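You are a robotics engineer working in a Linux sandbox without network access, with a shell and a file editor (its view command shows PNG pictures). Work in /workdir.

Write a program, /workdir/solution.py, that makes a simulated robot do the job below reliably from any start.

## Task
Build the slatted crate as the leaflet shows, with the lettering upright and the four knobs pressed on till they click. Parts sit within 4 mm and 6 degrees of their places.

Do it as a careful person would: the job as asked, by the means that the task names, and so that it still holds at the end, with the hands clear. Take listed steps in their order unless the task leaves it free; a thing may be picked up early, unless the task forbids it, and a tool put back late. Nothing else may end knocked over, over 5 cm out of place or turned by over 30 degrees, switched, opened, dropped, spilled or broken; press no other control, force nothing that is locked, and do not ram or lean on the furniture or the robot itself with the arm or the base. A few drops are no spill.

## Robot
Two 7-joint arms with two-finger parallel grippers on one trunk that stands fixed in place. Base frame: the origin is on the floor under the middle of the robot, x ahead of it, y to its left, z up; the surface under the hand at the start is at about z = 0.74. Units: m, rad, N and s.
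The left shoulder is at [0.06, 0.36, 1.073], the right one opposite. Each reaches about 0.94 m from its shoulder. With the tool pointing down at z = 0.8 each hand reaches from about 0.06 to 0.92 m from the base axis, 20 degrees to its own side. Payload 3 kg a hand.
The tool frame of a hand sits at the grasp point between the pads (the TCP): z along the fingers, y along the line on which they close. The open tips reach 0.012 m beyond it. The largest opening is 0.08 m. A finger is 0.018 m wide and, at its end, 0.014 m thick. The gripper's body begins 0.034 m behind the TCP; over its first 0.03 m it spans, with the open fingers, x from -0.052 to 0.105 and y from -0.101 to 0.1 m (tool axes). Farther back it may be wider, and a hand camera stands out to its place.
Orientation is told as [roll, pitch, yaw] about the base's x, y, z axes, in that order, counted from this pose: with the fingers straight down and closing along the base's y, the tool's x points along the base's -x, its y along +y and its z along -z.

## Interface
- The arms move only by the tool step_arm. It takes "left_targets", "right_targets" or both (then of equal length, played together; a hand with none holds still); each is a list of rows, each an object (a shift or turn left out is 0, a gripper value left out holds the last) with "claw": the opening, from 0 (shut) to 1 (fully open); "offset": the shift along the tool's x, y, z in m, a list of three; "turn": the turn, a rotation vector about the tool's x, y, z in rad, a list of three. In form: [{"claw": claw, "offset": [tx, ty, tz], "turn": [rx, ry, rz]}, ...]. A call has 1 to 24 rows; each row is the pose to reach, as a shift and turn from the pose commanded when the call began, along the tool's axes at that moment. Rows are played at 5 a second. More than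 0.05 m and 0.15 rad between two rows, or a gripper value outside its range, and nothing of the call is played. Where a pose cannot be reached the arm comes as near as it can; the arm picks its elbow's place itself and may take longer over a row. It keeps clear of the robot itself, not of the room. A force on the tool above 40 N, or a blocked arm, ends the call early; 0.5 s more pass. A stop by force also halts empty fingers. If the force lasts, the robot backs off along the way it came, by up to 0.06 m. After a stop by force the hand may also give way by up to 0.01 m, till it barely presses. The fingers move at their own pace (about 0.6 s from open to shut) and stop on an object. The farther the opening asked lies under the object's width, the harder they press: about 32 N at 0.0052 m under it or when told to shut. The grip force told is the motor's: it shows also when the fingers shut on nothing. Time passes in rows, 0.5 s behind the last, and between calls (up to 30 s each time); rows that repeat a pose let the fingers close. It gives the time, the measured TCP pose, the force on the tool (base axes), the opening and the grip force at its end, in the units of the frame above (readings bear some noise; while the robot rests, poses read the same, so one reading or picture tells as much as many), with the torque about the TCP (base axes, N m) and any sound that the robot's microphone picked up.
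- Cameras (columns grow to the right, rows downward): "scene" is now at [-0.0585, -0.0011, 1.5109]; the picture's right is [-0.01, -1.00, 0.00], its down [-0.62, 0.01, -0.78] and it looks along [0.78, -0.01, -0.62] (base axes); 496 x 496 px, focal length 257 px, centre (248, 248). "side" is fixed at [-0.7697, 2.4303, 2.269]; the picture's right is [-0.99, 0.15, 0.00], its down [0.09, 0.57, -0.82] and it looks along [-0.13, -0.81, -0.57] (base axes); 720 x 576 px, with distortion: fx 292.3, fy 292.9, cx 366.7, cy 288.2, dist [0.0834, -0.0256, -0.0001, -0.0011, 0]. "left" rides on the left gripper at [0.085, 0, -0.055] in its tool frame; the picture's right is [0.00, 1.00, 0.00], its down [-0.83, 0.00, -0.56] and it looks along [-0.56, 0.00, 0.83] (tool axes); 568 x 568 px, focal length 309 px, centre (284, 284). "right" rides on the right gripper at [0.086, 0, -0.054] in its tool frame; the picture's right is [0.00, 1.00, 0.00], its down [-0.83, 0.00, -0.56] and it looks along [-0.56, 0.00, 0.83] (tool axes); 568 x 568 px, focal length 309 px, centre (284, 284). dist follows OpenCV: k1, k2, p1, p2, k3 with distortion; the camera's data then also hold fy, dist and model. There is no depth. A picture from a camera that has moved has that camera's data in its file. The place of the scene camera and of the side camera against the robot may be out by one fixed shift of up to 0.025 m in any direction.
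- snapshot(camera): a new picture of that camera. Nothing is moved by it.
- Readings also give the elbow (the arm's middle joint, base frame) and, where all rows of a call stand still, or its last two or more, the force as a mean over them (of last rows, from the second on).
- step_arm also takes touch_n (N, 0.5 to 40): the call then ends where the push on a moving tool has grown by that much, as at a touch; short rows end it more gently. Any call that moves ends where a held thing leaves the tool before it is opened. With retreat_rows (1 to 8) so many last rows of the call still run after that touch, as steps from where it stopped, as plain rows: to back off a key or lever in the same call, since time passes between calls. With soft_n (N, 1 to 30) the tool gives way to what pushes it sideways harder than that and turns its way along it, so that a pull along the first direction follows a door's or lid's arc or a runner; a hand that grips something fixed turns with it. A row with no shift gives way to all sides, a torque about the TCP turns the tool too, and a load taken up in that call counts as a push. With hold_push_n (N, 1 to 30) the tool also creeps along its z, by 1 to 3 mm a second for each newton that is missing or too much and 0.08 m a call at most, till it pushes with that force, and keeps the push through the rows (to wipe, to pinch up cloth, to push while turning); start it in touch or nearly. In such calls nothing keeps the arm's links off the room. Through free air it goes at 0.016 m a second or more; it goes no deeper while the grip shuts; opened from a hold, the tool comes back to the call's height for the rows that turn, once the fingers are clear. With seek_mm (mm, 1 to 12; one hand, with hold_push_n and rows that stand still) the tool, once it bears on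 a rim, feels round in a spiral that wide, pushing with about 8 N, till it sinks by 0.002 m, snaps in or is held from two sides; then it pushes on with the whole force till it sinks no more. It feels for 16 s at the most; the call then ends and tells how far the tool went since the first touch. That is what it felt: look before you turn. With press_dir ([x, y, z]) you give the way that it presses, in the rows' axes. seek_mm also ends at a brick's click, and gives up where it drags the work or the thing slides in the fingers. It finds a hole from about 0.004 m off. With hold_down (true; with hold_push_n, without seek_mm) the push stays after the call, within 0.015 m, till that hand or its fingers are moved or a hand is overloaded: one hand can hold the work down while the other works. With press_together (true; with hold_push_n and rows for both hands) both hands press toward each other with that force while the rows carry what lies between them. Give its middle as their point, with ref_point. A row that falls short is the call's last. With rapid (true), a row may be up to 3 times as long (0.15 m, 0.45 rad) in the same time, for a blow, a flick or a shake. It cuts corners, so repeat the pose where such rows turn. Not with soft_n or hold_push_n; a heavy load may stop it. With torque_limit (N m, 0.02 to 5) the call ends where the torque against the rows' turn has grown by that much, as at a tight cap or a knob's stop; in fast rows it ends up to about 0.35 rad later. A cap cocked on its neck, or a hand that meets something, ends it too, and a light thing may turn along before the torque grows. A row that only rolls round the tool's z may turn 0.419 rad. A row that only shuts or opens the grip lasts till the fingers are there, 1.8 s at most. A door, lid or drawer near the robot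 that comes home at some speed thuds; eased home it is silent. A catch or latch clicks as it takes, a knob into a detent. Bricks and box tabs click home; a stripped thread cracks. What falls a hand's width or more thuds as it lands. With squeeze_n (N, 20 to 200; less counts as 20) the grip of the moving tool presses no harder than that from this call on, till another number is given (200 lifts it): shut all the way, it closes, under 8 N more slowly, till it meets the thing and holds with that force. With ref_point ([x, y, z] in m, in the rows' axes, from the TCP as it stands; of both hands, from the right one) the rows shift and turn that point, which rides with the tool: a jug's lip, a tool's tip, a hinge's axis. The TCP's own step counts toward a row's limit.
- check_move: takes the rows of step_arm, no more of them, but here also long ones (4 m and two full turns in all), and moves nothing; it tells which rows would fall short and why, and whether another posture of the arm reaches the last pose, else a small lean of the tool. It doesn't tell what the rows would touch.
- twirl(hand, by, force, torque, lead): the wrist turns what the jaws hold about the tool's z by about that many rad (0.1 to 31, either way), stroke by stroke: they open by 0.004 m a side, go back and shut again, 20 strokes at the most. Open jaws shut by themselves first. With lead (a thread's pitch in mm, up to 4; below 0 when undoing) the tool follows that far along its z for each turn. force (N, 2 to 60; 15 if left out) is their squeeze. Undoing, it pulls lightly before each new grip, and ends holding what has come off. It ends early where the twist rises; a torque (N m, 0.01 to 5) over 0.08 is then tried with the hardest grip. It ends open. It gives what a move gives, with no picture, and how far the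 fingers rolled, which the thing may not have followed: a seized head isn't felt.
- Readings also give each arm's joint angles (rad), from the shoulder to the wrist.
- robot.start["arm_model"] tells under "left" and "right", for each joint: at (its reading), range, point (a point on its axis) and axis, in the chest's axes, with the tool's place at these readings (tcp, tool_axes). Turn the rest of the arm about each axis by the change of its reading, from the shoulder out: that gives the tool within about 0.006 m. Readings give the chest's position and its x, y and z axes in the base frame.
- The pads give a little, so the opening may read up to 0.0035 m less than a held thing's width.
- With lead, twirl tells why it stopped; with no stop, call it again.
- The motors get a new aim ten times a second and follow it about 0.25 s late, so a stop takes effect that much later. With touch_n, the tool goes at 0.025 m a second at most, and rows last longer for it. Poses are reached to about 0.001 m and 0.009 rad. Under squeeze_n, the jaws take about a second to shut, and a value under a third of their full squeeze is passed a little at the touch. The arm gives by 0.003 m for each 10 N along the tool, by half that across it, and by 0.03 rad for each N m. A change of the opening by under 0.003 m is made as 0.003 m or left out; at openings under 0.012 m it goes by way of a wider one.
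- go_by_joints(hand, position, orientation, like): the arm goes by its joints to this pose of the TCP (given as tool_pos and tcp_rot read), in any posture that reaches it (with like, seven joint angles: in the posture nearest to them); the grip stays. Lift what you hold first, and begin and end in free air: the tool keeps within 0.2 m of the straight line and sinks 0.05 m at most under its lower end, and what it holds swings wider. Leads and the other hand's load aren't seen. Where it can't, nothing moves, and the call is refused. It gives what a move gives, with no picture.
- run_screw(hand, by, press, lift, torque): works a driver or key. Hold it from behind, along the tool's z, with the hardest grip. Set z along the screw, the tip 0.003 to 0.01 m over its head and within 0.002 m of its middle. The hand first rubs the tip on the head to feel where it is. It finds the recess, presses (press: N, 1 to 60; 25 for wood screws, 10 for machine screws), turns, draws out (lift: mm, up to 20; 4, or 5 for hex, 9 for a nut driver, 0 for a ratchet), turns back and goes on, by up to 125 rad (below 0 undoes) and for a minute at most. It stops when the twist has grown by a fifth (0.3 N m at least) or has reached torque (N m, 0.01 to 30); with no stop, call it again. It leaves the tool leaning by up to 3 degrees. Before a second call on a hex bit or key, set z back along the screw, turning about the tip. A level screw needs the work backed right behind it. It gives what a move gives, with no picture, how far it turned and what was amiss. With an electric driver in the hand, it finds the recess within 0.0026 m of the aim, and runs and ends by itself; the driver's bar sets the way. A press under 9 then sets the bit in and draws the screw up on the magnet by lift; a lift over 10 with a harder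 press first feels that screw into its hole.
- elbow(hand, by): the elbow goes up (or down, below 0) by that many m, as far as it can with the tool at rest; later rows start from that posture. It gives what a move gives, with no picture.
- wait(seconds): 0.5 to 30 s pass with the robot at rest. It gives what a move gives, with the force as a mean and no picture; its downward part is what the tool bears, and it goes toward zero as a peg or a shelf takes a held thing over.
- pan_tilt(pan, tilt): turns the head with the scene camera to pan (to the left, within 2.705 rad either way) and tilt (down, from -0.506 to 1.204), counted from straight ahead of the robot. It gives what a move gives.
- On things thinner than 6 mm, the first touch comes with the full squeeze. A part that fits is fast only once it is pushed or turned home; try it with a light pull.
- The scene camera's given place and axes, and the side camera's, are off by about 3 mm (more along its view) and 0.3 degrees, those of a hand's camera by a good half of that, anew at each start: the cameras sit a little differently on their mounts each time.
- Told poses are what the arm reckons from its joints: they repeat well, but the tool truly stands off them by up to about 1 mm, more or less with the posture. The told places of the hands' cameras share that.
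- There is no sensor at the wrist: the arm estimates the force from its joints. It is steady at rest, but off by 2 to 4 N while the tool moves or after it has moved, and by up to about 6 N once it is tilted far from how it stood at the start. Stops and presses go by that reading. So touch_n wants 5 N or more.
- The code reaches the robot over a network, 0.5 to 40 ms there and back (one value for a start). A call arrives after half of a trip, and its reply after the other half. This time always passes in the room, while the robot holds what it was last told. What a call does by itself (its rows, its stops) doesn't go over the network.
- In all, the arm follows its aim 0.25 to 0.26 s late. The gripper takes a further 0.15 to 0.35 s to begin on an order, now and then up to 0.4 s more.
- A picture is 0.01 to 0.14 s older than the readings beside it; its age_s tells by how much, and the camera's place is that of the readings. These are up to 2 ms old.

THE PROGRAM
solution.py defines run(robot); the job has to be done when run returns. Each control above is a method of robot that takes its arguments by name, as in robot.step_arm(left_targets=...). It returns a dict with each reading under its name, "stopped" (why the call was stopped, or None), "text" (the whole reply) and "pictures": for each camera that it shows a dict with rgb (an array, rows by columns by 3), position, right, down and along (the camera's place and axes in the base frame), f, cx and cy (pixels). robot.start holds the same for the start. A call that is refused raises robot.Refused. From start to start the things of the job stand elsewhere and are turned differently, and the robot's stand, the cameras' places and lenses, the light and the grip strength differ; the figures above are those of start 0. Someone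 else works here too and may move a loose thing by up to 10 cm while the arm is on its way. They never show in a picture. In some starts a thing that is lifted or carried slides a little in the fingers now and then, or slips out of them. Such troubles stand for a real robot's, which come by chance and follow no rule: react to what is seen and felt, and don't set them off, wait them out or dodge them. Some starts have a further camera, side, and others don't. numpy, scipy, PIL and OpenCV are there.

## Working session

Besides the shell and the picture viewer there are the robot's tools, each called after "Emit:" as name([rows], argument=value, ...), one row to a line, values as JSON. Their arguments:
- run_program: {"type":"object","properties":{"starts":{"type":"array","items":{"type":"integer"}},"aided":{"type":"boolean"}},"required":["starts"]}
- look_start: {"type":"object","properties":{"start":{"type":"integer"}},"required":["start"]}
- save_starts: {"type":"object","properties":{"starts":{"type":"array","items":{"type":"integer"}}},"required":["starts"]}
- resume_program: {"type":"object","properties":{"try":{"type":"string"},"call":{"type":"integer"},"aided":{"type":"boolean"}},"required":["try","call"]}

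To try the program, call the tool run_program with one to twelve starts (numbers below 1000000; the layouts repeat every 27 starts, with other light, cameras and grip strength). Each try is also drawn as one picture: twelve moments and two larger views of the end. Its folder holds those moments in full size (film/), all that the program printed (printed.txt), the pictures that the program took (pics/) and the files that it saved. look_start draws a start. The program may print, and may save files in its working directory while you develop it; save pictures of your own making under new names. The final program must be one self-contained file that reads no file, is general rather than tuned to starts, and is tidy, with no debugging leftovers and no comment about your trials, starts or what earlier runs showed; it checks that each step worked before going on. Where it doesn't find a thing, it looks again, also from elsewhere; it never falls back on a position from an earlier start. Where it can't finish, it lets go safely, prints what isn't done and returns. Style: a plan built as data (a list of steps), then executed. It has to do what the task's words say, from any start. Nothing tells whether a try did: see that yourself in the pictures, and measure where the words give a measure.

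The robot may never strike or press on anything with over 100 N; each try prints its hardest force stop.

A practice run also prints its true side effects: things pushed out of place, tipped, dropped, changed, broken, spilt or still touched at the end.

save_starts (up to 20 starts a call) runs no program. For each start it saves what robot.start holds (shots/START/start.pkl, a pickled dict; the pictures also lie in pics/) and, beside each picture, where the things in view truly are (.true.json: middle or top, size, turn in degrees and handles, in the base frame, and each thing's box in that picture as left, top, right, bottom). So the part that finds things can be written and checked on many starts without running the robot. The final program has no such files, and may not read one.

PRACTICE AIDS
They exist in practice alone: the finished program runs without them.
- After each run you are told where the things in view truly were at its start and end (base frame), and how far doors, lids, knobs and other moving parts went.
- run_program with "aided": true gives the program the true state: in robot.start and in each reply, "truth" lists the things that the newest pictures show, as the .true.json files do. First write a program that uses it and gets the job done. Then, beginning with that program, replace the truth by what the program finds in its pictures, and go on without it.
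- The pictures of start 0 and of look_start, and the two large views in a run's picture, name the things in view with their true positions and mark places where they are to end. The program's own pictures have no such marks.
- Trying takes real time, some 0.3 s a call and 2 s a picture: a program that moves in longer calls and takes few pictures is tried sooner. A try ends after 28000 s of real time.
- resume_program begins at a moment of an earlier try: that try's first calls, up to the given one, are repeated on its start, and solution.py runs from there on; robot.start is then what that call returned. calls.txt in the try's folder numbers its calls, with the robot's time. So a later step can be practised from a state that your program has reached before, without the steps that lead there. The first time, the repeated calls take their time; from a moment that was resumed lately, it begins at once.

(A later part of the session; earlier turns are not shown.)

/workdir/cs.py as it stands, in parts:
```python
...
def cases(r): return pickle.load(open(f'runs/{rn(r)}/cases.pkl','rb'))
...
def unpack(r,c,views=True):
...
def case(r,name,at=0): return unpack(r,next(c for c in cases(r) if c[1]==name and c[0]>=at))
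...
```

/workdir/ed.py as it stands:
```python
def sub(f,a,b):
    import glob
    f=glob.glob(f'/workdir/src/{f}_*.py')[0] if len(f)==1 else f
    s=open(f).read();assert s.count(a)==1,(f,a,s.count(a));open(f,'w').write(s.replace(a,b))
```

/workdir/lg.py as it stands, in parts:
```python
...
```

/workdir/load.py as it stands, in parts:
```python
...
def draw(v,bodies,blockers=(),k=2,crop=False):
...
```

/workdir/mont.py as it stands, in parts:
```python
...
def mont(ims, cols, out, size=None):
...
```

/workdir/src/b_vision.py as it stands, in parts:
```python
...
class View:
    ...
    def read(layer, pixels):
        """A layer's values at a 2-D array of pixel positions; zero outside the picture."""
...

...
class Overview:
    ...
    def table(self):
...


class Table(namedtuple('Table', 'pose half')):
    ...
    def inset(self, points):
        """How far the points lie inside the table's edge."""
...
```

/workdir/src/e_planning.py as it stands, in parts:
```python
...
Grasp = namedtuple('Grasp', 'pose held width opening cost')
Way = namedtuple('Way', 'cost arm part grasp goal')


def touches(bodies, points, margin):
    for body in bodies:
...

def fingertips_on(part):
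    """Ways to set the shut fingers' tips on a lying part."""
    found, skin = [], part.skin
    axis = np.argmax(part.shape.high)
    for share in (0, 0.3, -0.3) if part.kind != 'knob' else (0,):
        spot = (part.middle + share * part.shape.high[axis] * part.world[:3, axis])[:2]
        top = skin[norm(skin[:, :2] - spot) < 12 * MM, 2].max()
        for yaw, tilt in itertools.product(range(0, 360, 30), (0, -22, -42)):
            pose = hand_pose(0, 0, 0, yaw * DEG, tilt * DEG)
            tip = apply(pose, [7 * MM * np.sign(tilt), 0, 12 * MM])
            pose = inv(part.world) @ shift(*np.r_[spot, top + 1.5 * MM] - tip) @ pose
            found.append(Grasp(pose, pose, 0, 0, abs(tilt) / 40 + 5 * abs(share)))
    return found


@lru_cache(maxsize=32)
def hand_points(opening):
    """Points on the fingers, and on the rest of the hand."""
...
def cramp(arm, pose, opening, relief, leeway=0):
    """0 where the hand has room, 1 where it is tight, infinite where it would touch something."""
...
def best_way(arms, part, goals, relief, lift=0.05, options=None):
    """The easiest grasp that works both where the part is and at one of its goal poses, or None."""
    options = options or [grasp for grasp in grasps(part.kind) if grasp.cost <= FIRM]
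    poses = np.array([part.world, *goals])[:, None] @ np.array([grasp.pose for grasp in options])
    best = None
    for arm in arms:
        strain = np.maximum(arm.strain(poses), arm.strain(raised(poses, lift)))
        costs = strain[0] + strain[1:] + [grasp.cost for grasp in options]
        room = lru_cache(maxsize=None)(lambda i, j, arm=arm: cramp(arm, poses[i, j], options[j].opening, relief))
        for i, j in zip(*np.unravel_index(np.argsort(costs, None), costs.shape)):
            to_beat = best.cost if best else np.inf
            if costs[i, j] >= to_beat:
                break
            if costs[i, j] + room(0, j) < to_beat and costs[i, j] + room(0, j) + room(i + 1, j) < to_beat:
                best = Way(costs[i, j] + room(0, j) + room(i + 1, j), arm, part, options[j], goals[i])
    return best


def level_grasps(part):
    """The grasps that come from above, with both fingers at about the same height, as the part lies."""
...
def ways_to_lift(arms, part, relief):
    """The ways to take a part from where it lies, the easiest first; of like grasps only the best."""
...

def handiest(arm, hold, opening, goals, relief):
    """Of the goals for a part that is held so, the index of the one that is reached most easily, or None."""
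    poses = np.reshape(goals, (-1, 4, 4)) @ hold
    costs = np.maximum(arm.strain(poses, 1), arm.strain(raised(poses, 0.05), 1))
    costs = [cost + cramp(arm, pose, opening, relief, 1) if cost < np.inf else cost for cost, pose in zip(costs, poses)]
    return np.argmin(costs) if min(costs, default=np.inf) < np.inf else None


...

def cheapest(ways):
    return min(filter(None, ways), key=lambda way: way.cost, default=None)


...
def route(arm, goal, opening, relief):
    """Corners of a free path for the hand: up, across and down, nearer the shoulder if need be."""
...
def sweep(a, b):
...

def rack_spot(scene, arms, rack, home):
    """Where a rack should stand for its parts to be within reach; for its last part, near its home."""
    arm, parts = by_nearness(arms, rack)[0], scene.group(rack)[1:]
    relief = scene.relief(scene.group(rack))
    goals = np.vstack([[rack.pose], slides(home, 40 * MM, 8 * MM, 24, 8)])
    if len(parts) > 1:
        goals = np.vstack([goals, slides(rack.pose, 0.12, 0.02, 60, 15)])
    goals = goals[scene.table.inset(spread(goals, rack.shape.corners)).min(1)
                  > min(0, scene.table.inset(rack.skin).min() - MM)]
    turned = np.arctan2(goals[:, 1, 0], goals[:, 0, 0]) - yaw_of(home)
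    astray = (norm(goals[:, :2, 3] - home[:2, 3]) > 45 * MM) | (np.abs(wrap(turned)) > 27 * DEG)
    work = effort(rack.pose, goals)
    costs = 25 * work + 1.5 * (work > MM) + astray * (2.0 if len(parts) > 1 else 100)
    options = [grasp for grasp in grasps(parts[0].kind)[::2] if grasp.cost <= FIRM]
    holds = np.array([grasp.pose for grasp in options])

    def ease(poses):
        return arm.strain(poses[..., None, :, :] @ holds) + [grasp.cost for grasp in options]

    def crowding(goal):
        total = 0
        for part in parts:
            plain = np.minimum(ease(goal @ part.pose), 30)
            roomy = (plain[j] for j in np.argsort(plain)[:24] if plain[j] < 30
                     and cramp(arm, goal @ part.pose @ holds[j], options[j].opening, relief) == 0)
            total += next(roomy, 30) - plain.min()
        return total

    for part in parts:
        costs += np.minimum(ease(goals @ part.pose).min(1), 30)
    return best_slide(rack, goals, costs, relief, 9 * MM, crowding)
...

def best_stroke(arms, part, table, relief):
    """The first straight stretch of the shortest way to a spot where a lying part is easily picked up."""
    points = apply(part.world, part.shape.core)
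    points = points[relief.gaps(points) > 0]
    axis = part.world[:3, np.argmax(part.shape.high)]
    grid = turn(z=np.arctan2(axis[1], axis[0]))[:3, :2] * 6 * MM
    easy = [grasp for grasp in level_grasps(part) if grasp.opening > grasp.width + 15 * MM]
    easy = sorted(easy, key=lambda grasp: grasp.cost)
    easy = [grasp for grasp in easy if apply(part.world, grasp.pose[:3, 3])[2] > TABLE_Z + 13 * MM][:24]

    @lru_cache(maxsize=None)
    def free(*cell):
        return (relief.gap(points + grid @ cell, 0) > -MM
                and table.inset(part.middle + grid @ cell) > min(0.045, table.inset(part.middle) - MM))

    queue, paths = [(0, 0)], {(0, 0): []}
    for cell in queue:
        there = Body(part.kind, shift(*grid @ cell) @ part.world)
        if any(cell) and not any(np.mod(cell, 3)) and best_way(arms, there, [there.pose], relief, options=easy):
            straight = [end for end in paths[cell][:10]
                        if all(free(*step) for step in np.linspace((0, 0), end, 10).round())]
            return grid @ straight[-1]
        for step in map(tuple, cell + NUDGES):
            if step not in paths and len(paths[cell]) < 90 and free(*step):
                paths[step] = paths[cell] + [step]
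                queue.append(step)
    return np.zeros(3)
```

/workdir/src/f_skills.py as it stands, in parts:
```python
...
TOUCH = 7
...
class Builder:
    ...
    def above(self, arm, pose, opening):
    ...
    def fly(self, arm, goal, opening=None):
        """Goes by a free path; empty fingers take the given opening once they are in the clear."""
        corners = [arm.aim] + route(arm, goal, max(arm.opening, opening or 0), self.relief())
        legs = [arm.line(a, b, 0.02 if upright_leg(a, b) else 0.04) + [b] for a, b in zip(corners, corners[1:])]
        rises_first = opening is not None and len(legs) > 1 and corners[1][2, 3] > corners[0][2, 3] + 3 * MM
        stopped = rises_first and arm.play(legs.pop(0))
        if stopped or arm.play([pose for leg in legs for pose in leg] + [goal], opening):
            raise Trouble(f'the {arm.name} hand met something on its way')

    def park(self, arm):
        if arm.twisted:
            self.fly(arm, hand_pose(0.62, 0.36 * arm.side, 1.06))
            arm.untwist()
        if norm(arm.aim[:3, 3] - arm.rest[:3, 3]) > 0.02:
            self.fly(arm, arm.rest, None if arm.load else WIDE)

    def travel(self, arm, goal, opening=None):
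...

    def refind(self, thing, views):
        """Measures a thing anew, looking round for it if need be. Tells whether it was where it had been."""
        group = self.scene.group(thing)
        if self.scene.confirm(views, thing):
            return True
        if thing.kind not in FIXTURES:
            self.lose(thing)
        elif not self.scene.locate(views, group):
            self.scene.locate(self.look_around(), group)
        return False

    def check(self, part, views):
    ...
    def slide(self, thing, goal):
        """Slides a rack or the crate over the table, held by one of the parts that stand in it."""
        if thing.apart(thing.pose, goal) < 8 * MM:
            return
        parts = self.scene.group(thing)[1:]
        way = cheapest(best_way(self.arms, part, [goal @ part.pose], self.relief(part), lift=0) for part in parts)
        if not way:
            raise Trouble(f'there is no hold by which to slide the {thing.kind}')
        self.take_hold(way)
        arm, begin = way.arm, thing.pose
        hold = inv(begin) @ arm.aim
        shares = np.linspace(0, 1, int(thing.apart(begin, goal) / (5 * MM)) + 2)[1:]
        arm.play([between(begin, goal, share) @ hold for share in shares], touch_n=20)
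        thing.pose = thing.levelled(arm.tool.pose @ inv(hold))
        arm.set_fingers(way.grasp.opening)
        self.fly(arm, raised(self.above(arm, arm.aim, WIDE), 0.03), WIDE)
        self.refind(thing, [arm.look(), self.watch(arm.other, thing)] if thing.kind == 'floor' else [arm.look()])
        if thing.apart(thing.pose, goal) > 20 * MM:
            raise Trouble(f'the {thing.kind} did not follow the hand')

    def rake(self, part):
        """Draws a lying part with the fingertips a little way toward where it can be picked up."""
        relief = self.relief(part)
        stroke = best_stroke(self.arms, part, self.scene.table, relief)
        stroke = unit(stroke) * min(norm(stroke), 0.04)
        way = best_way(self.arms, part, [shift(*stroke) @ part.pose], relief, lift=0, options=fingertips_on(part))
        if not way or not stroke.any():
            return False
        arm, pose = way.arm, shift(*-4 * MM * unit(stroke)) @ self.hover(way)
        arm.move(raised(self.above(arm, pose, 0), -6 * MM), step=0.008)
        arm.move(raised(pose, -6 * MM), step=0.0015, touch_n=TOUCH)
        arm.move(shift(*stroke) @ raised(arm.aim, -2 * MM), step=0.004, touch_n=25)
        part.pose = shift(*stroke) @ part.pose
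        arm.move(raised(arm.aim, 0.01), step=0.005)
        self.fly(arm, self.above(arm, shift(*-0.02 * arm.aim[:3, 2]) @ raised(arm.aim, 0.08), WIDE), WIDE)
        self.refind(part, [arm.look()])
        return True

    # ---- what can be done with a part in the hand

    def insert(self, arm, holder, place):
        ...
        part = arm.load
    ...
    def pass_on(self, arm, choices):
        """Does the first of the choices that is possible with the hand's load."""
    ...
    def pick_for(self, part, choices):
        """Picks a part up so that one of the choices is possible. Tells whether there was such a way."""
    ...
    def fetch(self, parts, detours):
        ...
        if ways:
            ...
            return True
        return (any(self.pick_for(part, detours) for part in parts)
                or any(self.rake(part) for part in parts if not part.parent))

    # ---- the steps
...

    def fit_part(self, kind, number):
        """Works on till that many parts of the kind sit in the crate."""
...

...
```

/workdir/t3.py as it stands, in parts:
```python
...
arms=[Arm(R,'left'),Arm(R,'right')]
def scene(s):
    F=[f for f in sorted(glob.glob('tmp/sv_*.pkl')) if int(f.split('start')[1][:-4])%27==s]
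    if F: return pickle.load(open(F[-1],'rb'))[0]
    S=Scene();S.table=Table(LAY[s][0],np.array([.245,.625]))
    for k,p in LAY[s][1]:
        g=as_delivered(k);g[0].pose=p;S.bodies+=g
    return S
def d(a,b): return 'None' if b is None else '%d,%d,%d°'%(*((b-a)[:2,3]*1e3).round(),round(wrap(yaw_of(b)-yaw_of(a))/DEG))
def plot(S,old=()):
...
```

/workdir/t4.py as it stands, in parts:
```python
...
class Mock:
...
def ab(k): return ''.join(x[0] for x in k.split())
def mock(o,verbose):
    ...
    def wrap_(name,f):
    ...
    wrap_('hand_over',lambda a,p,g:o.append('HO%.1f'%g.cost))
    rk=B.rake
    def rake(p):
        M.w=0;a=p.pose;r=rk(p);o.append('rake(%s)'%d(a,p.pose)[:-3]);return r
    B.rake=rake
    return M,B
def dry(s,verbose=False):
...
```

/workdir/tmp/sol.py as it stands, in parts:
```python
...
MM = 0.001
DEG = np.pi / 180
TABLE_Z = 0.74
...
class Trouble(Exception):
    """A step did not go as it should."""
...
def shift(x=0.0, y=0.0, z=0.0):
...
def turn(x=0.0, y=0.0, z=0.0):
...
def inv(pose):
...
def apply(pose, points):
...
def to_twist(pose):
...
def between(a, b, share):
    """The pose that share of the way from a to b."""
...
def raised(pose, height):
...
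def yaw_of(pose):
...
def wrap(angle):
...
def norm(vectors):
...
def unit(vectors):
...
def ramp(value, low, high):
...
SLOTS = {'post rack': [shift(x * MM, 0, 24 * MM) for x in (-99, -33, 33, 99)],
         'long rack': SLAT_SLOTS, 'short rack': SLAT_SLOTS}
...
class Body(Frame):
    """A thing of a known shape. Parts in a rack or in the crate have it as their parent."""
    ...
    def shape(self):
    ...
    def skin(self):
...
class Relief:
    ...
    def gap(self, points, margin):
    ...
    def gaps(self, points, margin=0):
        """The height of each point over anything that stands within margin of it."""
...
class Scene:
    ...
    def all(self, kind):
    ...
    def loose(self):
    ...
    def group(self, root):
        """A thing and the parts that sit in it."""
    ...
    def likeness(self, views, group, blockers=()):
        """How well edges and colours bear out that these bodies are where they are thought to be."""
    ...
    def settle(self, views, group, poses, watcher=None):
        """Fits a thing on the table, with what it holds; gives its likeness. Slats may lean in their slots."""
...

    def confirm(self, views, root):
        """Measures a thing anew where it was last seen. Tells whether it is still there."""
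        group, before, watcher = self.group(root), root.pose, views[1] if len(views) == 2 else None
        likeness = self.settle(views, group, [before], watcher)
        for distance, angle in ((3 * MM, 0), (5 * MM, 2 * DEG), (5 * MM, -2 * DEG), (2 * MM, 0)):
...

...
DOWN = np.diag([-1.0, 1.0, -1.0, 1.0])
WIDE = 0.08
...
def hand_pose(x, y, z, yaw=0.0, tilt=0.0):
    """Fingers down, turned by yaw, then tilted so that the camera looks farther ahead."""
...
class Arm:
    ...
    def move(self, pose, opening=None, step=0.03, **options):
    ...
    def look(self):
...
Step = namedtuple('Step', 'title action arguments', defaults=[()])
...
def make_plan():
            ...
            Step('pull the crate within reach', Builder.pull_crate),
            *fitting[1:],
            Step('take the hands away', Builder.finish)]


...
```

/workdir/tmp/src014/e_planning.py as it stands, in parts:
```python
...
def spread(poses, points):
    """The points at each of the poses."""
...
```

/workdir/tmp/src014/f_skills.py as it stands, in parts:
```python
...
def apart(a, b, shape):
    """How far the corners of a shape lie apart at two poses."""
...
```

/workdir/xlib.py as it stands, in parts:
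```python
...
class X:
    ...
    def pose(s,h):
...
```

Emit:
run_program(starts=[51,45,46])

```text
start 51: the program ran to its end; ended at 1056 s after 501 calls; force stops 0; side effects: none; picture: runs/017_start51/film.png
truly, at the start (base frame, m): slatted crate floor middle [0.664, 0.049, 0.752], turned 94.0 degrees; corner post middle [0.796, -0.166, 0.81], turned -90.0 degrees; corner post middle [0.796, -0.232, 0.81], turned -90.0 degrees; corner post middle [0.796, -0.298, 0.81], turned -90.0 degrees; corner post middle [0.796, -0.364, 0.81], turned -90.0 degrees; long plain slat middle [0.579, 0.391, 0.766], turned -83.0 degrees; long plain slat middle [0.616, 0.396, 0.766], turned -83.0 degrees; long green slat middle [0.654, 0.401, 0.766], turned -83.0 degrees; long green slat middle [0.692, 0.405, 0.766], turned -83.0 degrees; short plain slat middle [0.756, 0.402, 0.766], turned -97.0 degrees; short plain slat middle [0.794, 0.397, 0.766], turned -97.0 degrees; short green slat middle [0.832, 0.392, 0.766], turned -97.0 degrees; short green slat middle [0.869, 0.387, 0.766], turned -97.0 degrees; carrying bar middle [0.623, -0.249, 0.746], turned -84.0 degrees; carrying bar middle [0.938, -0.446, 0.746], turned 80.0 degrees; post knob middle [0.549, -0.181, 0.75], turned -53.0 degrees
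truly, at the end (base frame, m): slatted crate floor middle [0.639, 0.003, 0.752], turned 100.0 degrees; corner post middle [0.693, 0.121, 0.81], turned -80.0 degrees; corner post middle [0.729, -0.092, 0.81], turned -80.0 degrees; corner post middle [0.549, 0.097, 0.81], turned -81.0 degrees; corner post middle [0.585, -0.116, 0.81], turned 9.0 degrees; long plain slat middle [0.567, -0.009, 0.786], turned -80.0 degrees; long plain slat middle [0.711, 0.015, 0.786], turned 100.0 degrees; long green slat middle [0.567, -0.009, 0.83], turned -80.0 degrees; long green slat middle [0.711, 0.015, 0.83], turned -80.0 degrees; short plain slat middle [0.657, -0.104, 0.786], turned -170.0 degrees; short plain slat middle [0.62, 0.11, 0.786], turned 10.0 degrees; short green slat middle [0.657, -0.104, 0.83], turned -171.0 degrees; short green slat middle [0.621, 0.109, 0.83], turned 9.0 degrees; carrying bar middle [0.657, -0.103, 0.859], turned -170.0 degrees; carrying bar middle [0.621, 0.109, 0.859], turned 9.0 degrees; post knob middle [0.585, -0.116, 0.876], turned -41.0 degrees
The crate is built.

start 45: the program ran to its end; ended at 1534 s after 693 calls; force stops 0; side effects: none; picture: runs/017_start45/film.png
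truly, at the start (base frame, m): slatted crate floor middle [0.671, 0.042, 0.752], turned 97.0 degrees; corner post middle [0.783, -0.159, 0.81], turned -87.0 degrees; corner post middle [0.787, -0.225, 0.81], turned -87.0 degrees; corner post middle [0.79, -0.291, 0.81], turned -87.0 degrees; corner post middle [0.794, -0.356, 0.81], turned -87.0 degrees; long plain slat middle [0.586, 0.376, 0.766], turned -89.0 degrees; long plain slat middle [0.624, 0.376, 0.766], turned -89.0 degrees; long green slat middle [0.661, 0.377, 0.766], turned -89.0 degrees; long green slat middle [0.699, 0.378, 0.766], turned -89.0 degrees; short plain slat middle [0.8, 0.365, 0.766], turned -90.0 degrees; short plain slat middle [0.838, 0.365, 0.766], turned -90.0 degrees; short green slat middle [0.876, 0.365, 0.766], turned -90.0 degrees; short green slat middle [0.914, 0.365, 0.766], turned -90.0 degrees; carrying bar middle [0.662, -0.417, 0.746], turned 88.0 degrees; carrying bar middle [0.875, -0.286, 0.746], turned -81.0 degrees; post knob middle [0.566, -0.256, 0.75], turned 61.0 degrees
truly, at the end (base frame, m): slatted crate floor middle [0.641, -0.004, 0.752], turned 105.0 degrees; corner post middle [0.684, 0.119, 0.81], turned 15.0 degrees; corner post middle [0.597, -0.127, 0.81], turned -76.0 degrees; corner post middle [0.543, 0.082, 0.81], turned -75.0 degrees; corner post middle [0.739, -0.09, 0.81], turned 14.0 degrees; long plain slat middle [0.712, 0.014, 0.786], turned -76.0 degrees; long plain slat middle [0.571, -0.023, 0.786], turned -76.0 degrees; long green slat middle [0.57, -0.022, 0.83], turned -75.0 degrees; long green slat middle [0.712, 0.015, 0.83], turned -75.0 degrees; short plain slat middle [0.669, -0.108, 0.786], turned -165.0 degrees;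 short plain slat middle [0.614, 0.1, 0.786], turned 15.0 degrees; short green slat middle [0.668, -0.108, 0.83], turned -165.0 degrees; short green slat middle [0.614, 0.101, 0.83], turned 14.0 degrees; carrying bar middle [0.668, -0.108, 0.859], turned 15.0 degrees; carrying bar middle [0.844, -0.228, 0.746], turned -77.0 degrees; post knob middle [0.566, -0.256, 0.75], turned 61.0 degrees
fit bar 2: the bar is not where it was
fit bar 2: no bar is within reach
fit bar 2: no bar is within reach
fit bar 2: no bar is within reach
fit bar 2: no bar is within reach
fit bar 2: no bar is within reach
Not done: fit bar 2, fit knob 1, fit knob 2, fit knob 3, fit knob 4

start 46: the program ran to its end; ended at 1796 s after 845 calls; force stops 0; side effects: none; picture: runs/017_start46/film.png
truly, at the start (base frame, m): slatted crate floor middle [0.711, 0.117, 0.752], turned -86.0 degrees; corner post middle [0.795, -0.102, 0.81], turned -91.0 degrees; corner post middle [0.794, -0.168, 0.81], turned -91.0 degrees; corner post middle [0.793, -0.234, 0.81], turned -91.0 degrees; corner post middle [0.792, -0.3, 0.81], turned -91.0 degrees; long plain slat middle [0.579, 0.381, 0.766], turned -85.0 degrees; long plain slat middle [0.617, 0.384, 0.766], turned -85.0 degrees; long green slat middle [0.655, 0.388, 0.766], turned -85.0 degrees; long green slat middle [0.693, 0.391, 0.766], turned -85.0 degrees; short plain slat middle [0.81, 0.435, 0.766], turned -102.0 degrees; short plain slat middle [0.848, 0.428, 0.766], turned -102.0 degrees; short green slat middle [0.885, 0.42, 0.766], turned -102.0 degrees; short green slat middle [0.922, 0.412, 0.766], turned -102.0 degrees; carrying bar middle [0.617, -0.323, 0.746], turned 86.0 degrees; carrying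 bar middle [0.892, -0.23, 0.746], turned -66.0 degrees; post knob middle [0.618, -0.172, 0.75], turned 147.0 degrees
truly, at the end (base frame, m): slatted crate floor middle [0.623, -0.008, 0.752], turned -86.0 degrees; corner post middle [0.688, 0.105, 0.81], turned 5.0 degrees; corner post middle [0.559, -0.122, 0.81], turned -87.0 degrees; corner post middle [0.542, 0.094, 0.81], turned -86.0 degrees; corner post middle [0.705, -0.11, 0.81], turned -176.0 degrees; long plain slat middle [0.55, -0.014, 0.786], turned -85.0 degrees; long plain slat middle [0.697, -0.003, 0.786], turned -85.0 degrees; long green slat middle [0.551, -0.013, 0.83], turned -85.0 degrees; long green slat middle [0.697, -0.002, 0.83], turned -85.0 degrees; short plain slat middle [0.632, -0.116, 0.786], turned 4.0 degrees; short plain slat middle [0.615, 0.1, 0.786], turned 5.0 degrees; short green slat middle [0.632, -0.116, 0.83], turned -176.0 degrees; short green slat middle [0.615, 0.099, 0.83], turned -176.0 degrees; carrying bar middle [0.631, -0.115, 0.859], turned 4.0 degrees; carrying bar middle [0.616, 0.1, 0.859], turned -176.0 degrees; post knob middle [0.688, 0.105, 0.876], turned 123.0 degrees
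make room for the crate: the knob is not where it was
fit bar 2: the bar is not where it was
fit bar 2: the bar is not where it was
fit bar 2: the bar is not where it was
fit bar 2: the bar is not in its place yet
The crate is built.
```

```bash
cd /workdir && cat > c2.py <<'E'
# confirm cases: predicted pose, measured pose
from cs import *
r,kind=sys.argv[1:3];a,b=map(int,sys.argv[3:5]) if len(sys.argv)>3 else (0,9999);ims=[]
for c in cases(r):
    if c[1]=='confirm' and a<=c[0]<=b and kind in unpack(r,c,False)[1][2].kind:
        B,(S,V,p),_=unpack(r,c);q=p.pose;ok=S.confirm(V,p);f=lambda P:'%d,%d,%d°'%(*P[:2,3]*1e3,yaw_of(P)/DEG)
        print(c[0],f(q),'->',f(p.pose),c[3],'%.2f'%S.likeness(V,S.group(p)),end=' | ')
        if not c[3] or a==b: ims+=[draw(v,S.group(p),S.bodies) for v in V]
if ims: mont(ims[:6],3,'tmp/a.png',(480,480))
print()
E
python c2.py 51 bar; python c2.py 45 bar; python c2.py 46 bar; python c2.py 46 knob 0 60
```

```text
266 622,-249,96° -> 623,-249,96° True 0.91 | 284 939,-445,80° -> 938,-445,80° True 0.92 | 291 898,-438,80° -> 898,-438,80° False 0.09 | 335 911,-442,-106° -> 911,-442,-106° True 0.88 | 342 871,-446,-106° -> 871,-446,-106° False 0.00 | 386 911,-444,74° -> 911,-444,74° True 0.79 | 393 871,-449,74° -> 873,-447,77° True 0.73 | 395 873,-447,77° -> 873,-447,78° True 0.82 | 402 837,-440,78° -> 852,-442,79° True 0.78 | 404 852,-442,79° -> 852,-442,79° True 0.96 | 416 825,-450,29° -> 824,-451,29° True 0.97 | 
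264 661,-417,88° -> 662,-416,88° True 0.94 | 282 874,-285,98° -> 874,-286,98° True 0.74 | 289 847,-256,98° -> 847,-256,98° False 0.09 | 332 864,-272,99° -> 864,-273,99° True 0.85 | 339 841,-246,99° -> 841,-246,99° False 0.09 | 382 859,-266,99° -> 859,-266,99° True 0.69 | 389 844,-251,99° -> 844,-251,99° False 0.06 | 432 855,-261,-80° -> 855,-261,-80° True 0.76 | 439 841,-246,-80° -> 843,-250,-76° True 0.81 | 441 843,-250,-76° -> 843,-251,-76° True 0.84 | 448 842,-220,-76° -> 840,-229,-76° True 0.64 | 450 840,-229,-76° -> 840,-229,-76° True 0.58 | 457 844,-222,-76° -> 844,-234,-77° True 0.65 | 462 844,-234,-77° -> 845,-235,-77° True 0.76 | 469 836,-196,-77° -> 841,-215,-77° True 0.64 | 474 841,-215,-77° -> 843,-225,-77° True 0.62 | 
304 616,-322,86° -> 616,-323,86° True 0.91 | 323 892,-230,113° -> 891,-229,113° True 0.62 | 330 907,-266,113° -> 905,-258,113° True 0.75 | 332 905,-258,113° -> 901,-248,113° True 0.65 | 336 901,-248,113° -> 901,-248,113° True 0.65 | 343 917,-285,113° -> 916,-284,113° True 0.74 | 345 916,-284,113° -> 912,-277,113° True 0.66 | 352 928,-314,113° -> 925,-303,113° True 0.73 | 354 925,-303,113° -> 920,-293,113° True 0.68 | 358 920,-293,113° -> 920,-293,113° True 0.70 | 365 936,-330,113° -> 933,-322,113° True 0.74 | 367 933,-322,113° -> 929,-312,113° True 0.72 | 371 929,-312,113° -> 929,-312,113° True 0.70 | 378 940,-350,113° -> 939,-343,113° True 0.73 | 380 939,-343,113° -> 939,-343,113° True 0.52 | 387 932,-383,113° -> 932,-383,113° False 0.07 | 429 932,-353,-66° -> 932,-352,-66° True 0.72 | 436 895,-368,-66° -> 895,-368,-66° False 0.08 | 479 899,-365,95° -> 899,-365,95° True 0.95 | 486 898,-405,95° -> 897,-402,95° True 0.98 | 488 897,-402,95° -> 897,-402,95° True 0.92 | 495 857,-406,95° -> 875,-404,94° True 0.48 | 497 875,-404,94° -> 876,-404,93°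 True 0.85 | 504 840,-407,93° -> 840,-407,93° False 0.08 | 550 857,-406,-85° -> 857,-406,-85° True 0.83 | 556 839,-407,-85° -> 845,-406,-80° True 0.98 | 558 845,-406,-80° -> 845,-406,-80° True 0.96 | 
20 640,-66,0° -> 640,-66,0° False 0.00 | 37 571,-101,-171° -> 571,-100,-171° True 0.74 | 
```

```bash
cd /workdir && python lg.py 017_start51 285 288; python lg.py 017_start51 337 338; python lg.py 017_start51 388 389;python lg.py 017_start45 284 285; python lg.py 017_start45 334 335; python lg.py 017_start45 384 385; python lg.py 017_start46 481 482;python lg.py 017_start46 490 491; python - <<'E'
from cs import *
from t3 import plot
ims=[]
for r in ('51','45','46'):
    B,_,_=case(r,'fit_part',260 if r!='46' else 300);ims.append(plot(B.scene))
for r,i in(('51',284),('45',282),('46',323)):
    B,(S,V,p),_=case(r,'confirm',i);ims.append(cv2.resize(draw(V[0],[p],S.bodies),(500,500)));print(to_twist(V[0].tool.pose@DOWN@turn(z=np.pi))[3:]/DEG)
mont(ims,3,'tmp/a.png')
E
```

```text
285 564 r 4  [ 939.2 -446.4  772.1] F [-1.  0.  2.] w0.0 
286 566 r 9 7 [ 939.4 -445.7  767.1] F [-2. -0.  3.] w0.0 stopped in row 7 (right h
287 569 r 12 25 [ 899.7 -440.   767.2] F [2. 0. 6.] w0.0 
288 570 r 4  [ 899.7 -440.   774.6] F [-2. -1.  1.] w0.0 
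337 694 r 9 7 [ 912.6 -441.7  766.9] F [-2. -1. 10.] w0.0 
338 697 r 12 25 [ 871.8 -447.   760.3] F [ 0. -0.  1.] w0.0 
388 822 r 9 7 [ 911.  -441.7  767. ] F [-2.  1.  4.] w0.0 stopped in row 8 (right h
389 825 r 12 25 [ 872.  -447.3  766.9] F [2. 1. 6.] w0.0 
284 555 r 9 7 [ 879.3 -289.   767.2] F [-1. -0.  2.] w0.0 stopped in row 7 (right h
285 558 r 12 25 [ 852.  -259.7  767. ] F [-0. -1.  4.] w0.0 
334 683 r 9 7 [ 869.9 -275.4  767.1] F [-2.  1.  1.] w0.0 stopped in row 9 (right h
335 686 r 10 25 [ 847. -249.  767.] F [-1. -1.  4.] w0.0 
384 810 r 9 7 [ 869.1 -296.1  767.2] F [-2.  0. -0.] w0.0 stopped in row 9 (right h
385 812 r 7 25 [ 855.  -280.9  767.2] F [ 0. -1.  3.] w0.0 
481 960 r 9 7 [ 896.2 -360.1  766.9] F [-0. -1.  1.] w0.0 stopped in row 8 (right h
482 963 r 12 25 [ 894.8 -399.8  766.9] F [-2.  1.  5.] w0.0 
490 974 r 10 7 [ 899.4 -400.5  766.6] F [-0.  0. -1.] w0.0 stopped in row 10 (right 
491 977 r 12 25 [ 859.9 -403.6  766.5] F [1. 0. 4.] w0.0 
[  0.1 -41.8  -0.3]
[  0.1 -21.8  -0.1]
[ -0. -42.   0.]
```

View /workdir/tmp/a.png

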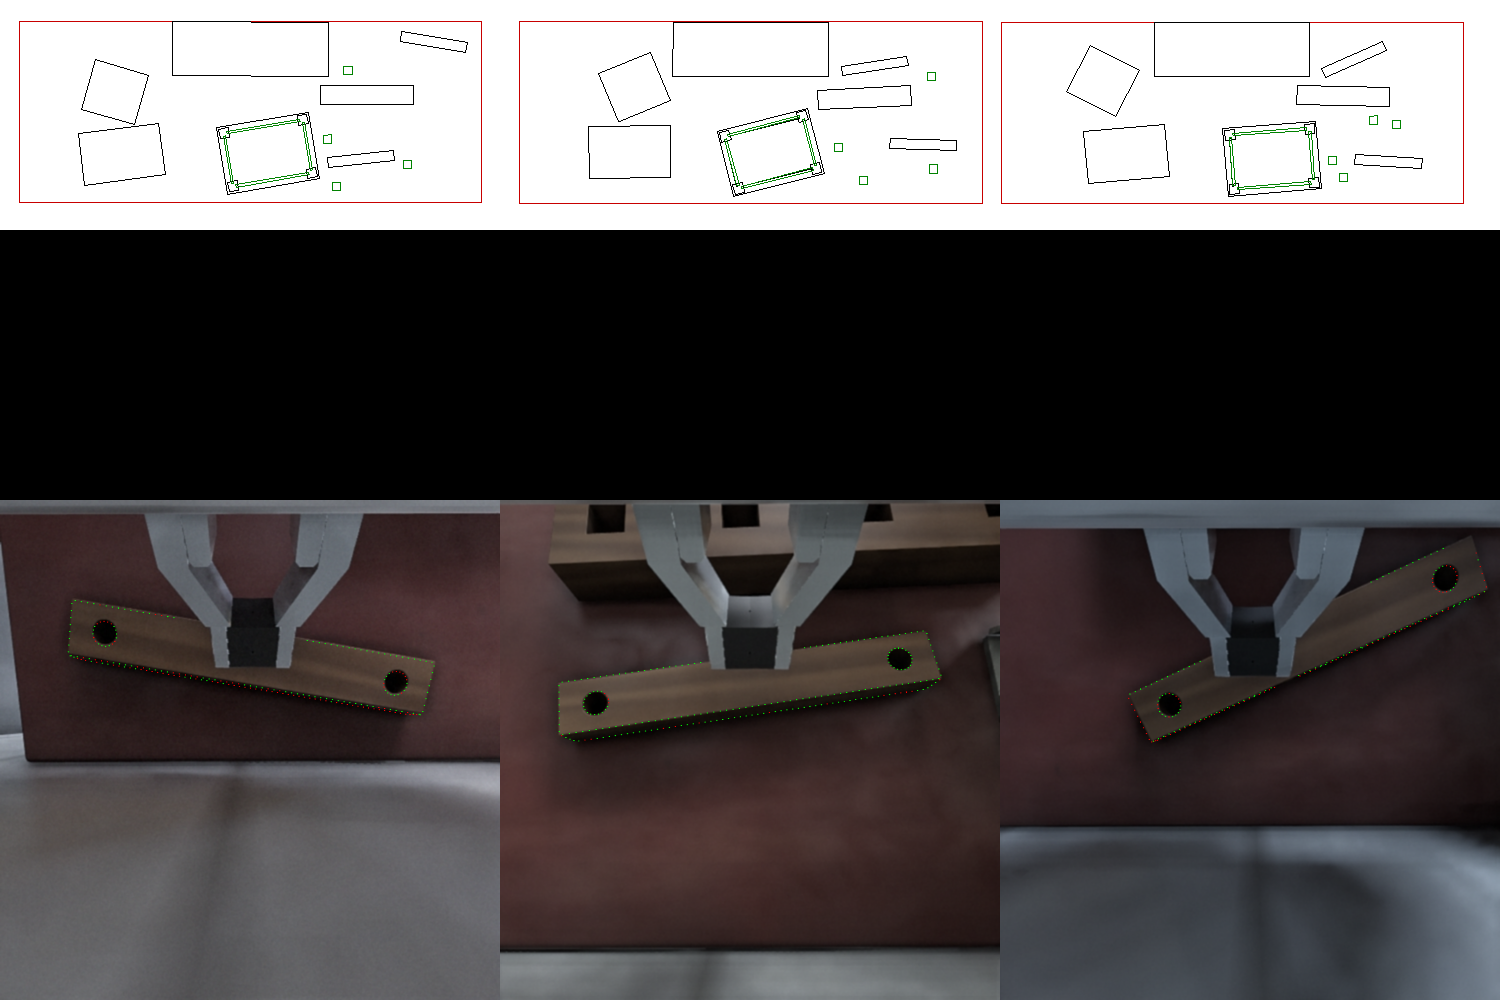

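```bash
cd /workdir && cp -r src tmp/src017 && python - <<'E'
from ed import sub
import re
f='/workdir/src/e_planning.py';s=open(f).read()
s=s[:s.index('def fingertips_on')]+s[s.index('@lru_cache(maxsize=32)'):]
s=s[:s.index('def best_stroke')]+'''def strokes(thing, table, relief, spacing):
    """The poses to which a lying thing can be pushed in one straight stroke, each with the stroke's heading."""
    points = thing.shape.core[relief.gaps(apply(thing.pose, thing.shape.core)) > 0][::3]
    axis, middle = thing.pose[:3, np.argmax(thing.shape.high)], thing.middle
    headings = [(heading, 0) for heading in range(0, 360, 15 if thing.kind == 'knob' else 90)]
    if thing.kind != 'knob':
        headings += itertools.product(range(0, 360, 90), (12, -12, 24, -24))
    for heading, angle in np.array(headings) * DEG:
        heading += angle + np.arctan2(axis[1], axis[0])
        for length in np.arange(8 * MM + 0.09 * abs(angle), 0.16, spacing):
            end = middle + length * turn(z=heading)[:3, 0]
            goal = shift(*end) @ turn(z=angle) @ shift(*-middle) @ thing.pose
            if ((relief.gaps(spread(sweep(thing.pose, goal), points)) < -MM).any()
                    or table.inset(end) < min(0.045, table.inset(middle) - MM)):
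                break
            yield goal, heading


def hand_strokes(thing, goal, heading, stick):
    """How a hand can bring a thing to the goal: from behind, with its fingers or a stick, or by its top."""
    frame = shift(*thing.middle[:2], thing.skin[:, 2].min()) @ turn(z=heading)
    before, after = (apply(inv(frame) @ pose, thing.shape.skin) for pose in (thing.pose, goal))
    straight, top = np.allclose(goal[:3, :3], thing.pose[:3, :3]), before[:, 2].max()
    for yaw, tilt in itertools.product(range(0, 360, 30), (0, -22, -42)):
        forked = np.ptp(after[:, 1]) > 0.12 and yaw % 180 == 0 and not stick
        opening = stick.width if stick else 0.07 * forked
        hand = hand_pose(0, 0, 0, yaw * DEG, tilt * DEG)
        tips = apply(hand, stick.points if stick else hand_points(opening)[0])
        low = tips[tips[:, 2] < tips[:, 2].min() + top]
        hand = shift(-low[:, 0].max(), -low[:, 1].mean(), 2.5 * MM - low[:, 2].min()) @ hand
        if yaw % 180 in ((90,) if thing.kind == 'knob' else (0, 90)) and (straight or forked):
            behind = before[np.abs(before[:, 1]) < np.ptp(low[:, 1]) / 2 + 6 * MM, 0].min() - 4 * MM
            yield (abs(tilt) / 40 + 2 * (not forked), opening, False,
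                   frame @ shift(behind) @ hand, frame @ shift(after[:, 0].min()) @ hand)
        if straight and not stick and thing.kind not in (*SLOTS, 'knob'):
            tip = apply(hand, [9 * MM * np.sign(tilt), 0, 12 * MM])
            ridge = before[norm(before[:, :2]) < 12 * MM, 2].max()
            slip = min((after - before)[0, 0], 0.6 * np.ptp(before[:, 0]))
            start = shift(*[-slip / 2, 0, ridge + 1.5 * MM] - tip) @ hand
            yield abs(tilt) / 40 + 8, 0, True, frame @ start, frame @ shift(2 * slip) @ start


def best_shove(arms, thing, rating, table, relief, stick=None, spacing=8 * MM):
    """The stroke that brings a lying thing to the pose that is rated best, or None."""
    def cost_of(arm, pose, opening):
        strain = arm.strain(np.array([pose, raised(pose, 0.04)])).max()
        if np.isinf(strain) or (stick and relief.gap(apply(pose, stick.points), 1.5 * MM) < MM):
            return np.inf
        return strain + cramp(arm, pose, opening, relief)

    ways = []
    for goal, heading in strokes(thing, table, relief, spacing):
        way = None
        for (cost, opening, on_top, start, end), arm in itertools.product(hand_strokes(thing, goal, heading, stick), arms):
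            cost += 20 * thing.apart(thing.pose, goal)
            for pose in (start, end):
                cost = cost + cost_of(arm, pose, opening) if cost < cost_or_infinity(way) else np.inf
            way = Shove(cost, arm, thing, goal, start, end, opening, on_top) if cost < cost_or_infinity(way) else way
        ways.append(way)
    best = None
    for way in sorted(ways, key=cost_or_infinity):
        if cost_or_infinity(way) < cost_or_infinity(best):
            way = way._replace(cost=way.cost + rating(Body(thing.kind, way.goal)))
            best = way if way.cost < cost_or_infinity(best) else best
    return best


def first_shove(arms, thing, rating, table, relief, stick=None):
    """The best stroke, or else the first of the best two."""
    def by_another(moved):
        return cost_or_infinity(best_shove(arms, moved, rating, table, relief, stick, 16 * MM))

    return (best_shove(arms, thing, rating, table, relief, stick)
            or best_shove(arms, thing, by_another, table, relief, stick, 32 * MM))
'''
open(f,'w').write(s)
sub('e',"""Way = namedtuple('Way', 'cost arm part grasp goal')
""","""Way = namedtuple('Way', 'cost arm part grasp goal')
Shove = namedtuple('Shove', 'cost arm thing goal start end opening on_top')
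Stick = namedtuple('Stick', 'points width')
""")
sub('e','''def cheapest(ways):
    return min(filter(None, ways), key=lambda way: way.cost, default=None)
''','''def cost_or_infinity(way):
    return way.cost if way else np.inf


def cheapest(ways):
    return min(ways, key=cost_or_infinity, default=None)
''')
sub('e',"to_beat = best.cost if best else np.inf","to_beat = cost_or_infinity(best)")
sub('e','''def handiest(''','''def lifting_cost(arms, relief, part):
    """How hard a part is to pick up, with some room to spare, where it lies."""
    options = [grasp for grasp in level_grasps(part) if grasp.opening > grasp.width + 15 * MM]
    poses = part.world @ np.reshape([grasp.pose for grasp in options], (-1, 4, 4))
    costs = np.array([2 * arm.strain(poses) + [grasp.cost for grasp in options] for arm in arms])
    costs[:, poses[:, 2, 3] < TABLE_Z + 13 * MM] = np.inf
    for i, j in zip(*np.unravel_index(np.argsort(costs, None)[:60], costs.shape)):
        if costs[i, j] < np.inf and cramp(arms[i], poses[j], options[j].opening, relief) < np.inf:
            return costs[i, j]
    return np.inf


def handiest(''')
f='/workdir/src/f_skills.py';s=open(f).read()
s=s[:s.index('    def rake(')]+'''    def shove(self, way):
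        """Pushes or draws a lying thing over the table, and sees where it has got to."""
        arm, thing, opening = way.arm, way.thing, way.opening
        before, planned = thing.pose, thing.middle
        self.travel(arm, raised(self.above(arm, way.start, opening), 0.015), opening)
        self.check(thing, [arm.look()])
        start, stroke = shift(*thing.middle - planned) @ way.start, (way.end - way.start)[:3, 3]
        arm.move(raised(self.above(arm, start, opening), -6 * MM), step=0.008)
        touched = arm.move(raised(start, -5 * MM * way.on_top), step=0.002, touch_n=TOUCH)
        start = raised(arm.tool.pose, -1.5 * MM if way.on_top else MM * bool(touched))
        arm.move(shift(*stroke) @ start, step=0.004, touch_n=20)
        arm.move(shift(*-3 * MM * unit(stroke)) @ raised(arm.tool.pose, 5 * MM), step=0.003)
        thing.pose = way.goal
        self.fly(arm, self.above(arm, raised(arm.aim @ shift(z=-0.05), 0.06), WIDE), WIDE)
        self.refind(thing, [arm.look()], [before, *sweep(before, way.goal)])

    def shove_free(self, part, arms=None, stick=None, relief=None):
        """The stroke, if any, that helps a part to where it can be picked up."""
        relief = relief or self.relief(part)
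        rating = partial(lifting_cost, self.arms, relief)
        return first_shove(arms or self.arms, part, rating, self.scene.table, relief, stick)

'''+s[s.index('    # ---- what can be done with a part'):]
open(f,'w').write(s)
sub('f','''        return (any(self.pick_for(part, detours) for part in parts)
                or any(self.rake(part) for part in parts if not part.parent))
''','''        if any(self.pick_for(part, detours) for part in parts):
            return True
        way = cheapest(self.shove_free(part) for part in parts if not part.parent)
        if way:
            self.shove(way)
        return bool(way)
''')
sub('f','''        corners = [arm.aim] + route(arm, goal, max''','''        opening = None if arm.load else opening
        corners = [arm.aim] + route(arm, goal, max''')
sub('f',"self.fly(arm, arm.rest, None if arm.load else WIDE)","self.fly(arm, arm.rest, WIDE)")
sub('f','''    def refind(self, thing, views):''','''    def refind(self, thing, views, guesses=()):''')
sub('f',"if self.scene.confirm(views, thing):","if self.scene.confirm(views, thing, guesses):")
sub('c','''    def confirm(self, views, root):
        """Measures a thing anew where it was last seen. Tells whether it is still there."""''','''    def confirm(self, views, root, guesses=()):
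        """Measures a thing anew where it is thought to be. Tells whether it is there."""''')
sub('c',"self.settle(views, group, [before], watcher)","self.settle(views, group, [before, *guesses], watcher)")
sub('f','''    def fit_part(self''','''    def poke_out(self):
        """Parts that no hand can get at are pushed into the open with the last post."""
        scene = self.scene

        def as_stick(part, arm, post, grasp, hold, _):
            stick = Stick(apply(inv(hold), post.shape.skin), grasp.width)
            way = grasp.cost < 0.7 and self.shove_free(part, [arm], stick, self.relief(part, post))
            return partial(self.shove, way) if way else None

        for part, _ in itertools.product(scene.loose(), range(3)):
            posts = [post for post in scene.all('post') if post.parent is not scene.floor]
            relief = self.relief(part, *posts)
            if any(ways_to_lift(self.arms, part, relief)) or self.shove_free(part, relief=relief):
                continue
            if self.loaded or any(self.pick_for(post, [partial(as_stick, part)]) for post in posts):
                self.pass_on(self.loaded, [partial(as_stick, part)])

    def put_racks_back(self):
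        for rack, _ in itertools.product([body for body in self.scene.bodies if body.kind in SLOTS], range(4)):
            def rating(moved, home=self.homes[rack]):
                return 12 * straying(moved.pose, home) if straying(moved.pose, home) < 0.85 else np.inf

            if straying(rack.pose, self.homes[rack]) > 0.93:
                way = first_shove(self.arms, rack, rating, self.scene.table, self.relief(rack))
                if not way:
                    raise Trouble(f'the {rack.kind} cannot be pushed back')
                self.shove(way)

    def fit_part(self''')
sub('e','''def rack_spot(''','''def straying(poses, home):
    """How far a thing is from its home, as a share of what is allowed: 5 cm or 30 degrees."""
    turned = wrap(np.arctan2(poses[..., 1, 0], poses[..., 0, 0]) - yaw_of(home))
    return np.maximum(norm(poses[..., :2, 3] - home[:2, 3]) / 0.05, np.abs(turned) / (30 * DEG))


def way_to_slide(scene, arms, thing, goal):
    return cheapest(best_way(arms, part, [goal @ part.pose], scene.relief([part]), lift=0)
                    for part in scene.group(thing)[1:])


def rack_spot(''')
sub('e','''    turned = np.arctan2(goals[:, 1, 0], goals[:, 0, 0]) - yaw_of(home)
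    astray = (norm(goals[:, :2, 3] - home[:2, 3]) > 45 * MM) | (np.abs(wrap(turned)) > 27 * DEG)
''','')
sub('e',"astray * (2.0 if len(parts) > 1 else 100)","(straying(goals, home) > 0.9) * (2 if len(parts) > 1 else 12)")
sub('e','''        return total

    for part in parts:
''','''        return total + (0 if np.allclose(goal, rack.pose) or way_to_slide(scene, arms, rack, goal) else np.inf)

    for part in scene.loose():
        if not any(ways_to_lift(arms, part, scene.relief([part, *parts]))):
            local = (part.skin[::9, :2] - goals[:, None, :2, 3]) @ goals[:, :2, :2]
            costs += 8 * ramp(-norm(np.maximum(np.abs(local) - rack.shape.high[:2], 0)).mean(1), -0.1, -0.03)
    for part in parts:
''')
sub('f','''        parts = self.scene.group(thing)[1:]
        way = cheapest(best_way(self.arms, part, [goal @ part.pose], self.relief(part), lift=0) for part in parts)
''','''        way = way_to_slide(self.scene, self.arms, thing, goal)
''')
sub('g','''            *fitting[1:],
''','''            *fitting[1:3],
            Step('push far parts into the open', Builder.poke_out),
            *fitting[3:],
            Step('put the racks back', Builder.put_racks_back),
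''')
sub('/workdir/t4.py','''    rk=B.rake
    def rake(p):
        M.w=0;a=p.pose;r=rk(p);o.append('rake(%s)'%d(a,p.pose)[:-3]);return r
    B.rake=rake
''','''    wrap_('shove',lambda w:(o.append('%s(%s %s)'%('poke' if w.arm.load else 'draw' if w.on_top else 'fork' if w.opening else 'push',ab(w.thing.kind),d(w.thing.pose,w.goal))),w.arm.load or setattr(M,'w',0)))
''')
sub('/workdir/t3.py','''def scene(s):
''','''def scene(s):
    import cs
    F=[f.split('/')[1] for f in sorted(glob.glob('runs/*/cases.pkl')) if int(f.split('start')[1].split('/')[0])%27==s]
    for f in F:
        if any(c[1]=='make_room' for c in cs.cases(f)): return cs.case(f,'make_room')[0].scene
''')
E
export OMP_NUM_THREADS=1 OPENBLAS_NUM_THREADS=1; python t4.py 13 18 19 23 9 & sleep 2; python t4.py 20 24 25 12 6; wait
```

```text
13 >b [f -70,-20,23°] poke(k 2,-8,0°) poke(k 0,-56,0°) [s -40,0,24°] k:r2.5/5.1 | 290 t20
20 >k [p -24,0,0°] [f -80,-40,8°] poke(k 8,-2,0°) poke(k 0,-64,0°) [s -24,0,0°] b:r1.7/2.8 k:r1.6/3.8 | 295 t21
18 [p -40,0,-8°] [f -30,-50,8°] [s -40,0,24°] sgs:l1.2/2.6 fork(b -55,-9,0°) | 272 t15
19 >k [p -32,-24,16°] [f -60,-70,15°] [s -60,40,-15°] [s -32,24,-16°] draw(b -44,-19,0°) b:r0.7/2.4 k:r0.7/2.5 | 300 t16
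24 [f -30,-50,8°] [s -8,24,-8°] sgs:l1.2/2.9 draw(b -8,1,0°) draw(b -103,17,0°) | 275 t29
23 b:r5.7/5.8 >b >k [f -70,-120,7°] [s -60,60,60°] fork(sr 23,-40,-24°) fork(sr 45,5,-24°) | 292 t17
9 >k >k [p 32,-8,8°] [f -70,-30,15°] [s -16,24,-16°] - | 276 t14
25 [f -40,-30,15°] [s -40,0,-8°] FAIL fit bar 2: no bar is within reach | 190 t48
12 >k [f -50,-30,7°] [s -40,0,24°] fork(b -40,4,0°) | 278 t15
6 [f -20,-60,-30°] [s -40,0,15°] b:r7.3/10.1 >b k:r1.6/4.1 | 272 t10
```

```bash
cd /workdir && python - <<'E'
from ed import sub
sub('e',"yield abs(tilt) / 40 + 8, 0, True,","yield abs(tilt) / 40 + 5 + 3 * length / slip, 0, True,")
sub('e',"slip = min((after - before)[0, 0], 0.6","length = (after - before)[0, 0]\n            slip = min(length, 0.6")
sub('f','''        thing.pose = way.goal
''','''        thing.pose = between(before, way.goal, min(1, norm(stroke) / norm((way.goal - before)[:3, 3])))
''')
sub('f',"sweep(before, way.goal)])","sweep(before, thing.pose)])")
sub('f',"if any(ways_to_lift(self.arms, part, relief)) or self.shove_free(part, relief=relief):","if lifting_cost(self.arms, relief, part) < 9 or self.shove_free(part, relief=relief):")
sub('f','''                self.pass_on(self.loaded, [partial(as_stick, part)])
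''','''                self.pass_on(self.loaded, [partial(as_stick, part), self.into_rack, self.into_crate])
''')
from t4 import *
B=dry(25);S=B.scene;b=[p for p in S.loose() if p.kind=='bar'][0];np.set_printoptions(precision=3);print(b.middle,yaw_of(b.pose)/DEG)
rel=B.relief(b)
for g,h in strokes(b,S.table,rel,.032):
    print(d(b.pose,g),'%.1f'%lifting_cost(B.arms,rel,Body('bar',g)),end=' | ')
mont([plot(S)],1,'tmp/a.png')
E
```

```text
25 [f -40,-30,15°] [s -40,0,-8°] FAIL fit bar 2: no bar is within reach | 190 t51
[ 0.909 -0.305  0.746] 104.0
-2,8,0° inf | -10,39,0° inf | -8,-2,0° inf | -39,-10,0° inf | 2,-8,0° inf | 10,-39,0° inf | 17,-70,0° inf | 25,-101,0° inf | 8,2,0° inf | -12,24,12° inf | -26,53,12° inf | -1,27,-12° inf | 8,45,-24° inf | -24,-12,12° inf | -27,-1,-12° inf | -59,-2,-12° inf | -45,8,-24° inf | 12,-24,12° inf | 26,-53,12° inf | 1,-27,-12° inf | 2,-59,-12° inf | 3,-91,-12° inf | 4,-123,-12° inf | 5,-155,-12° inf | -8,-45,-24° inf | -13,-77,-24° inf | -19,-108,-24° inf | -25,-140,-24° inf | 24,12,12° inf | 27,1,-12° inf | 
```

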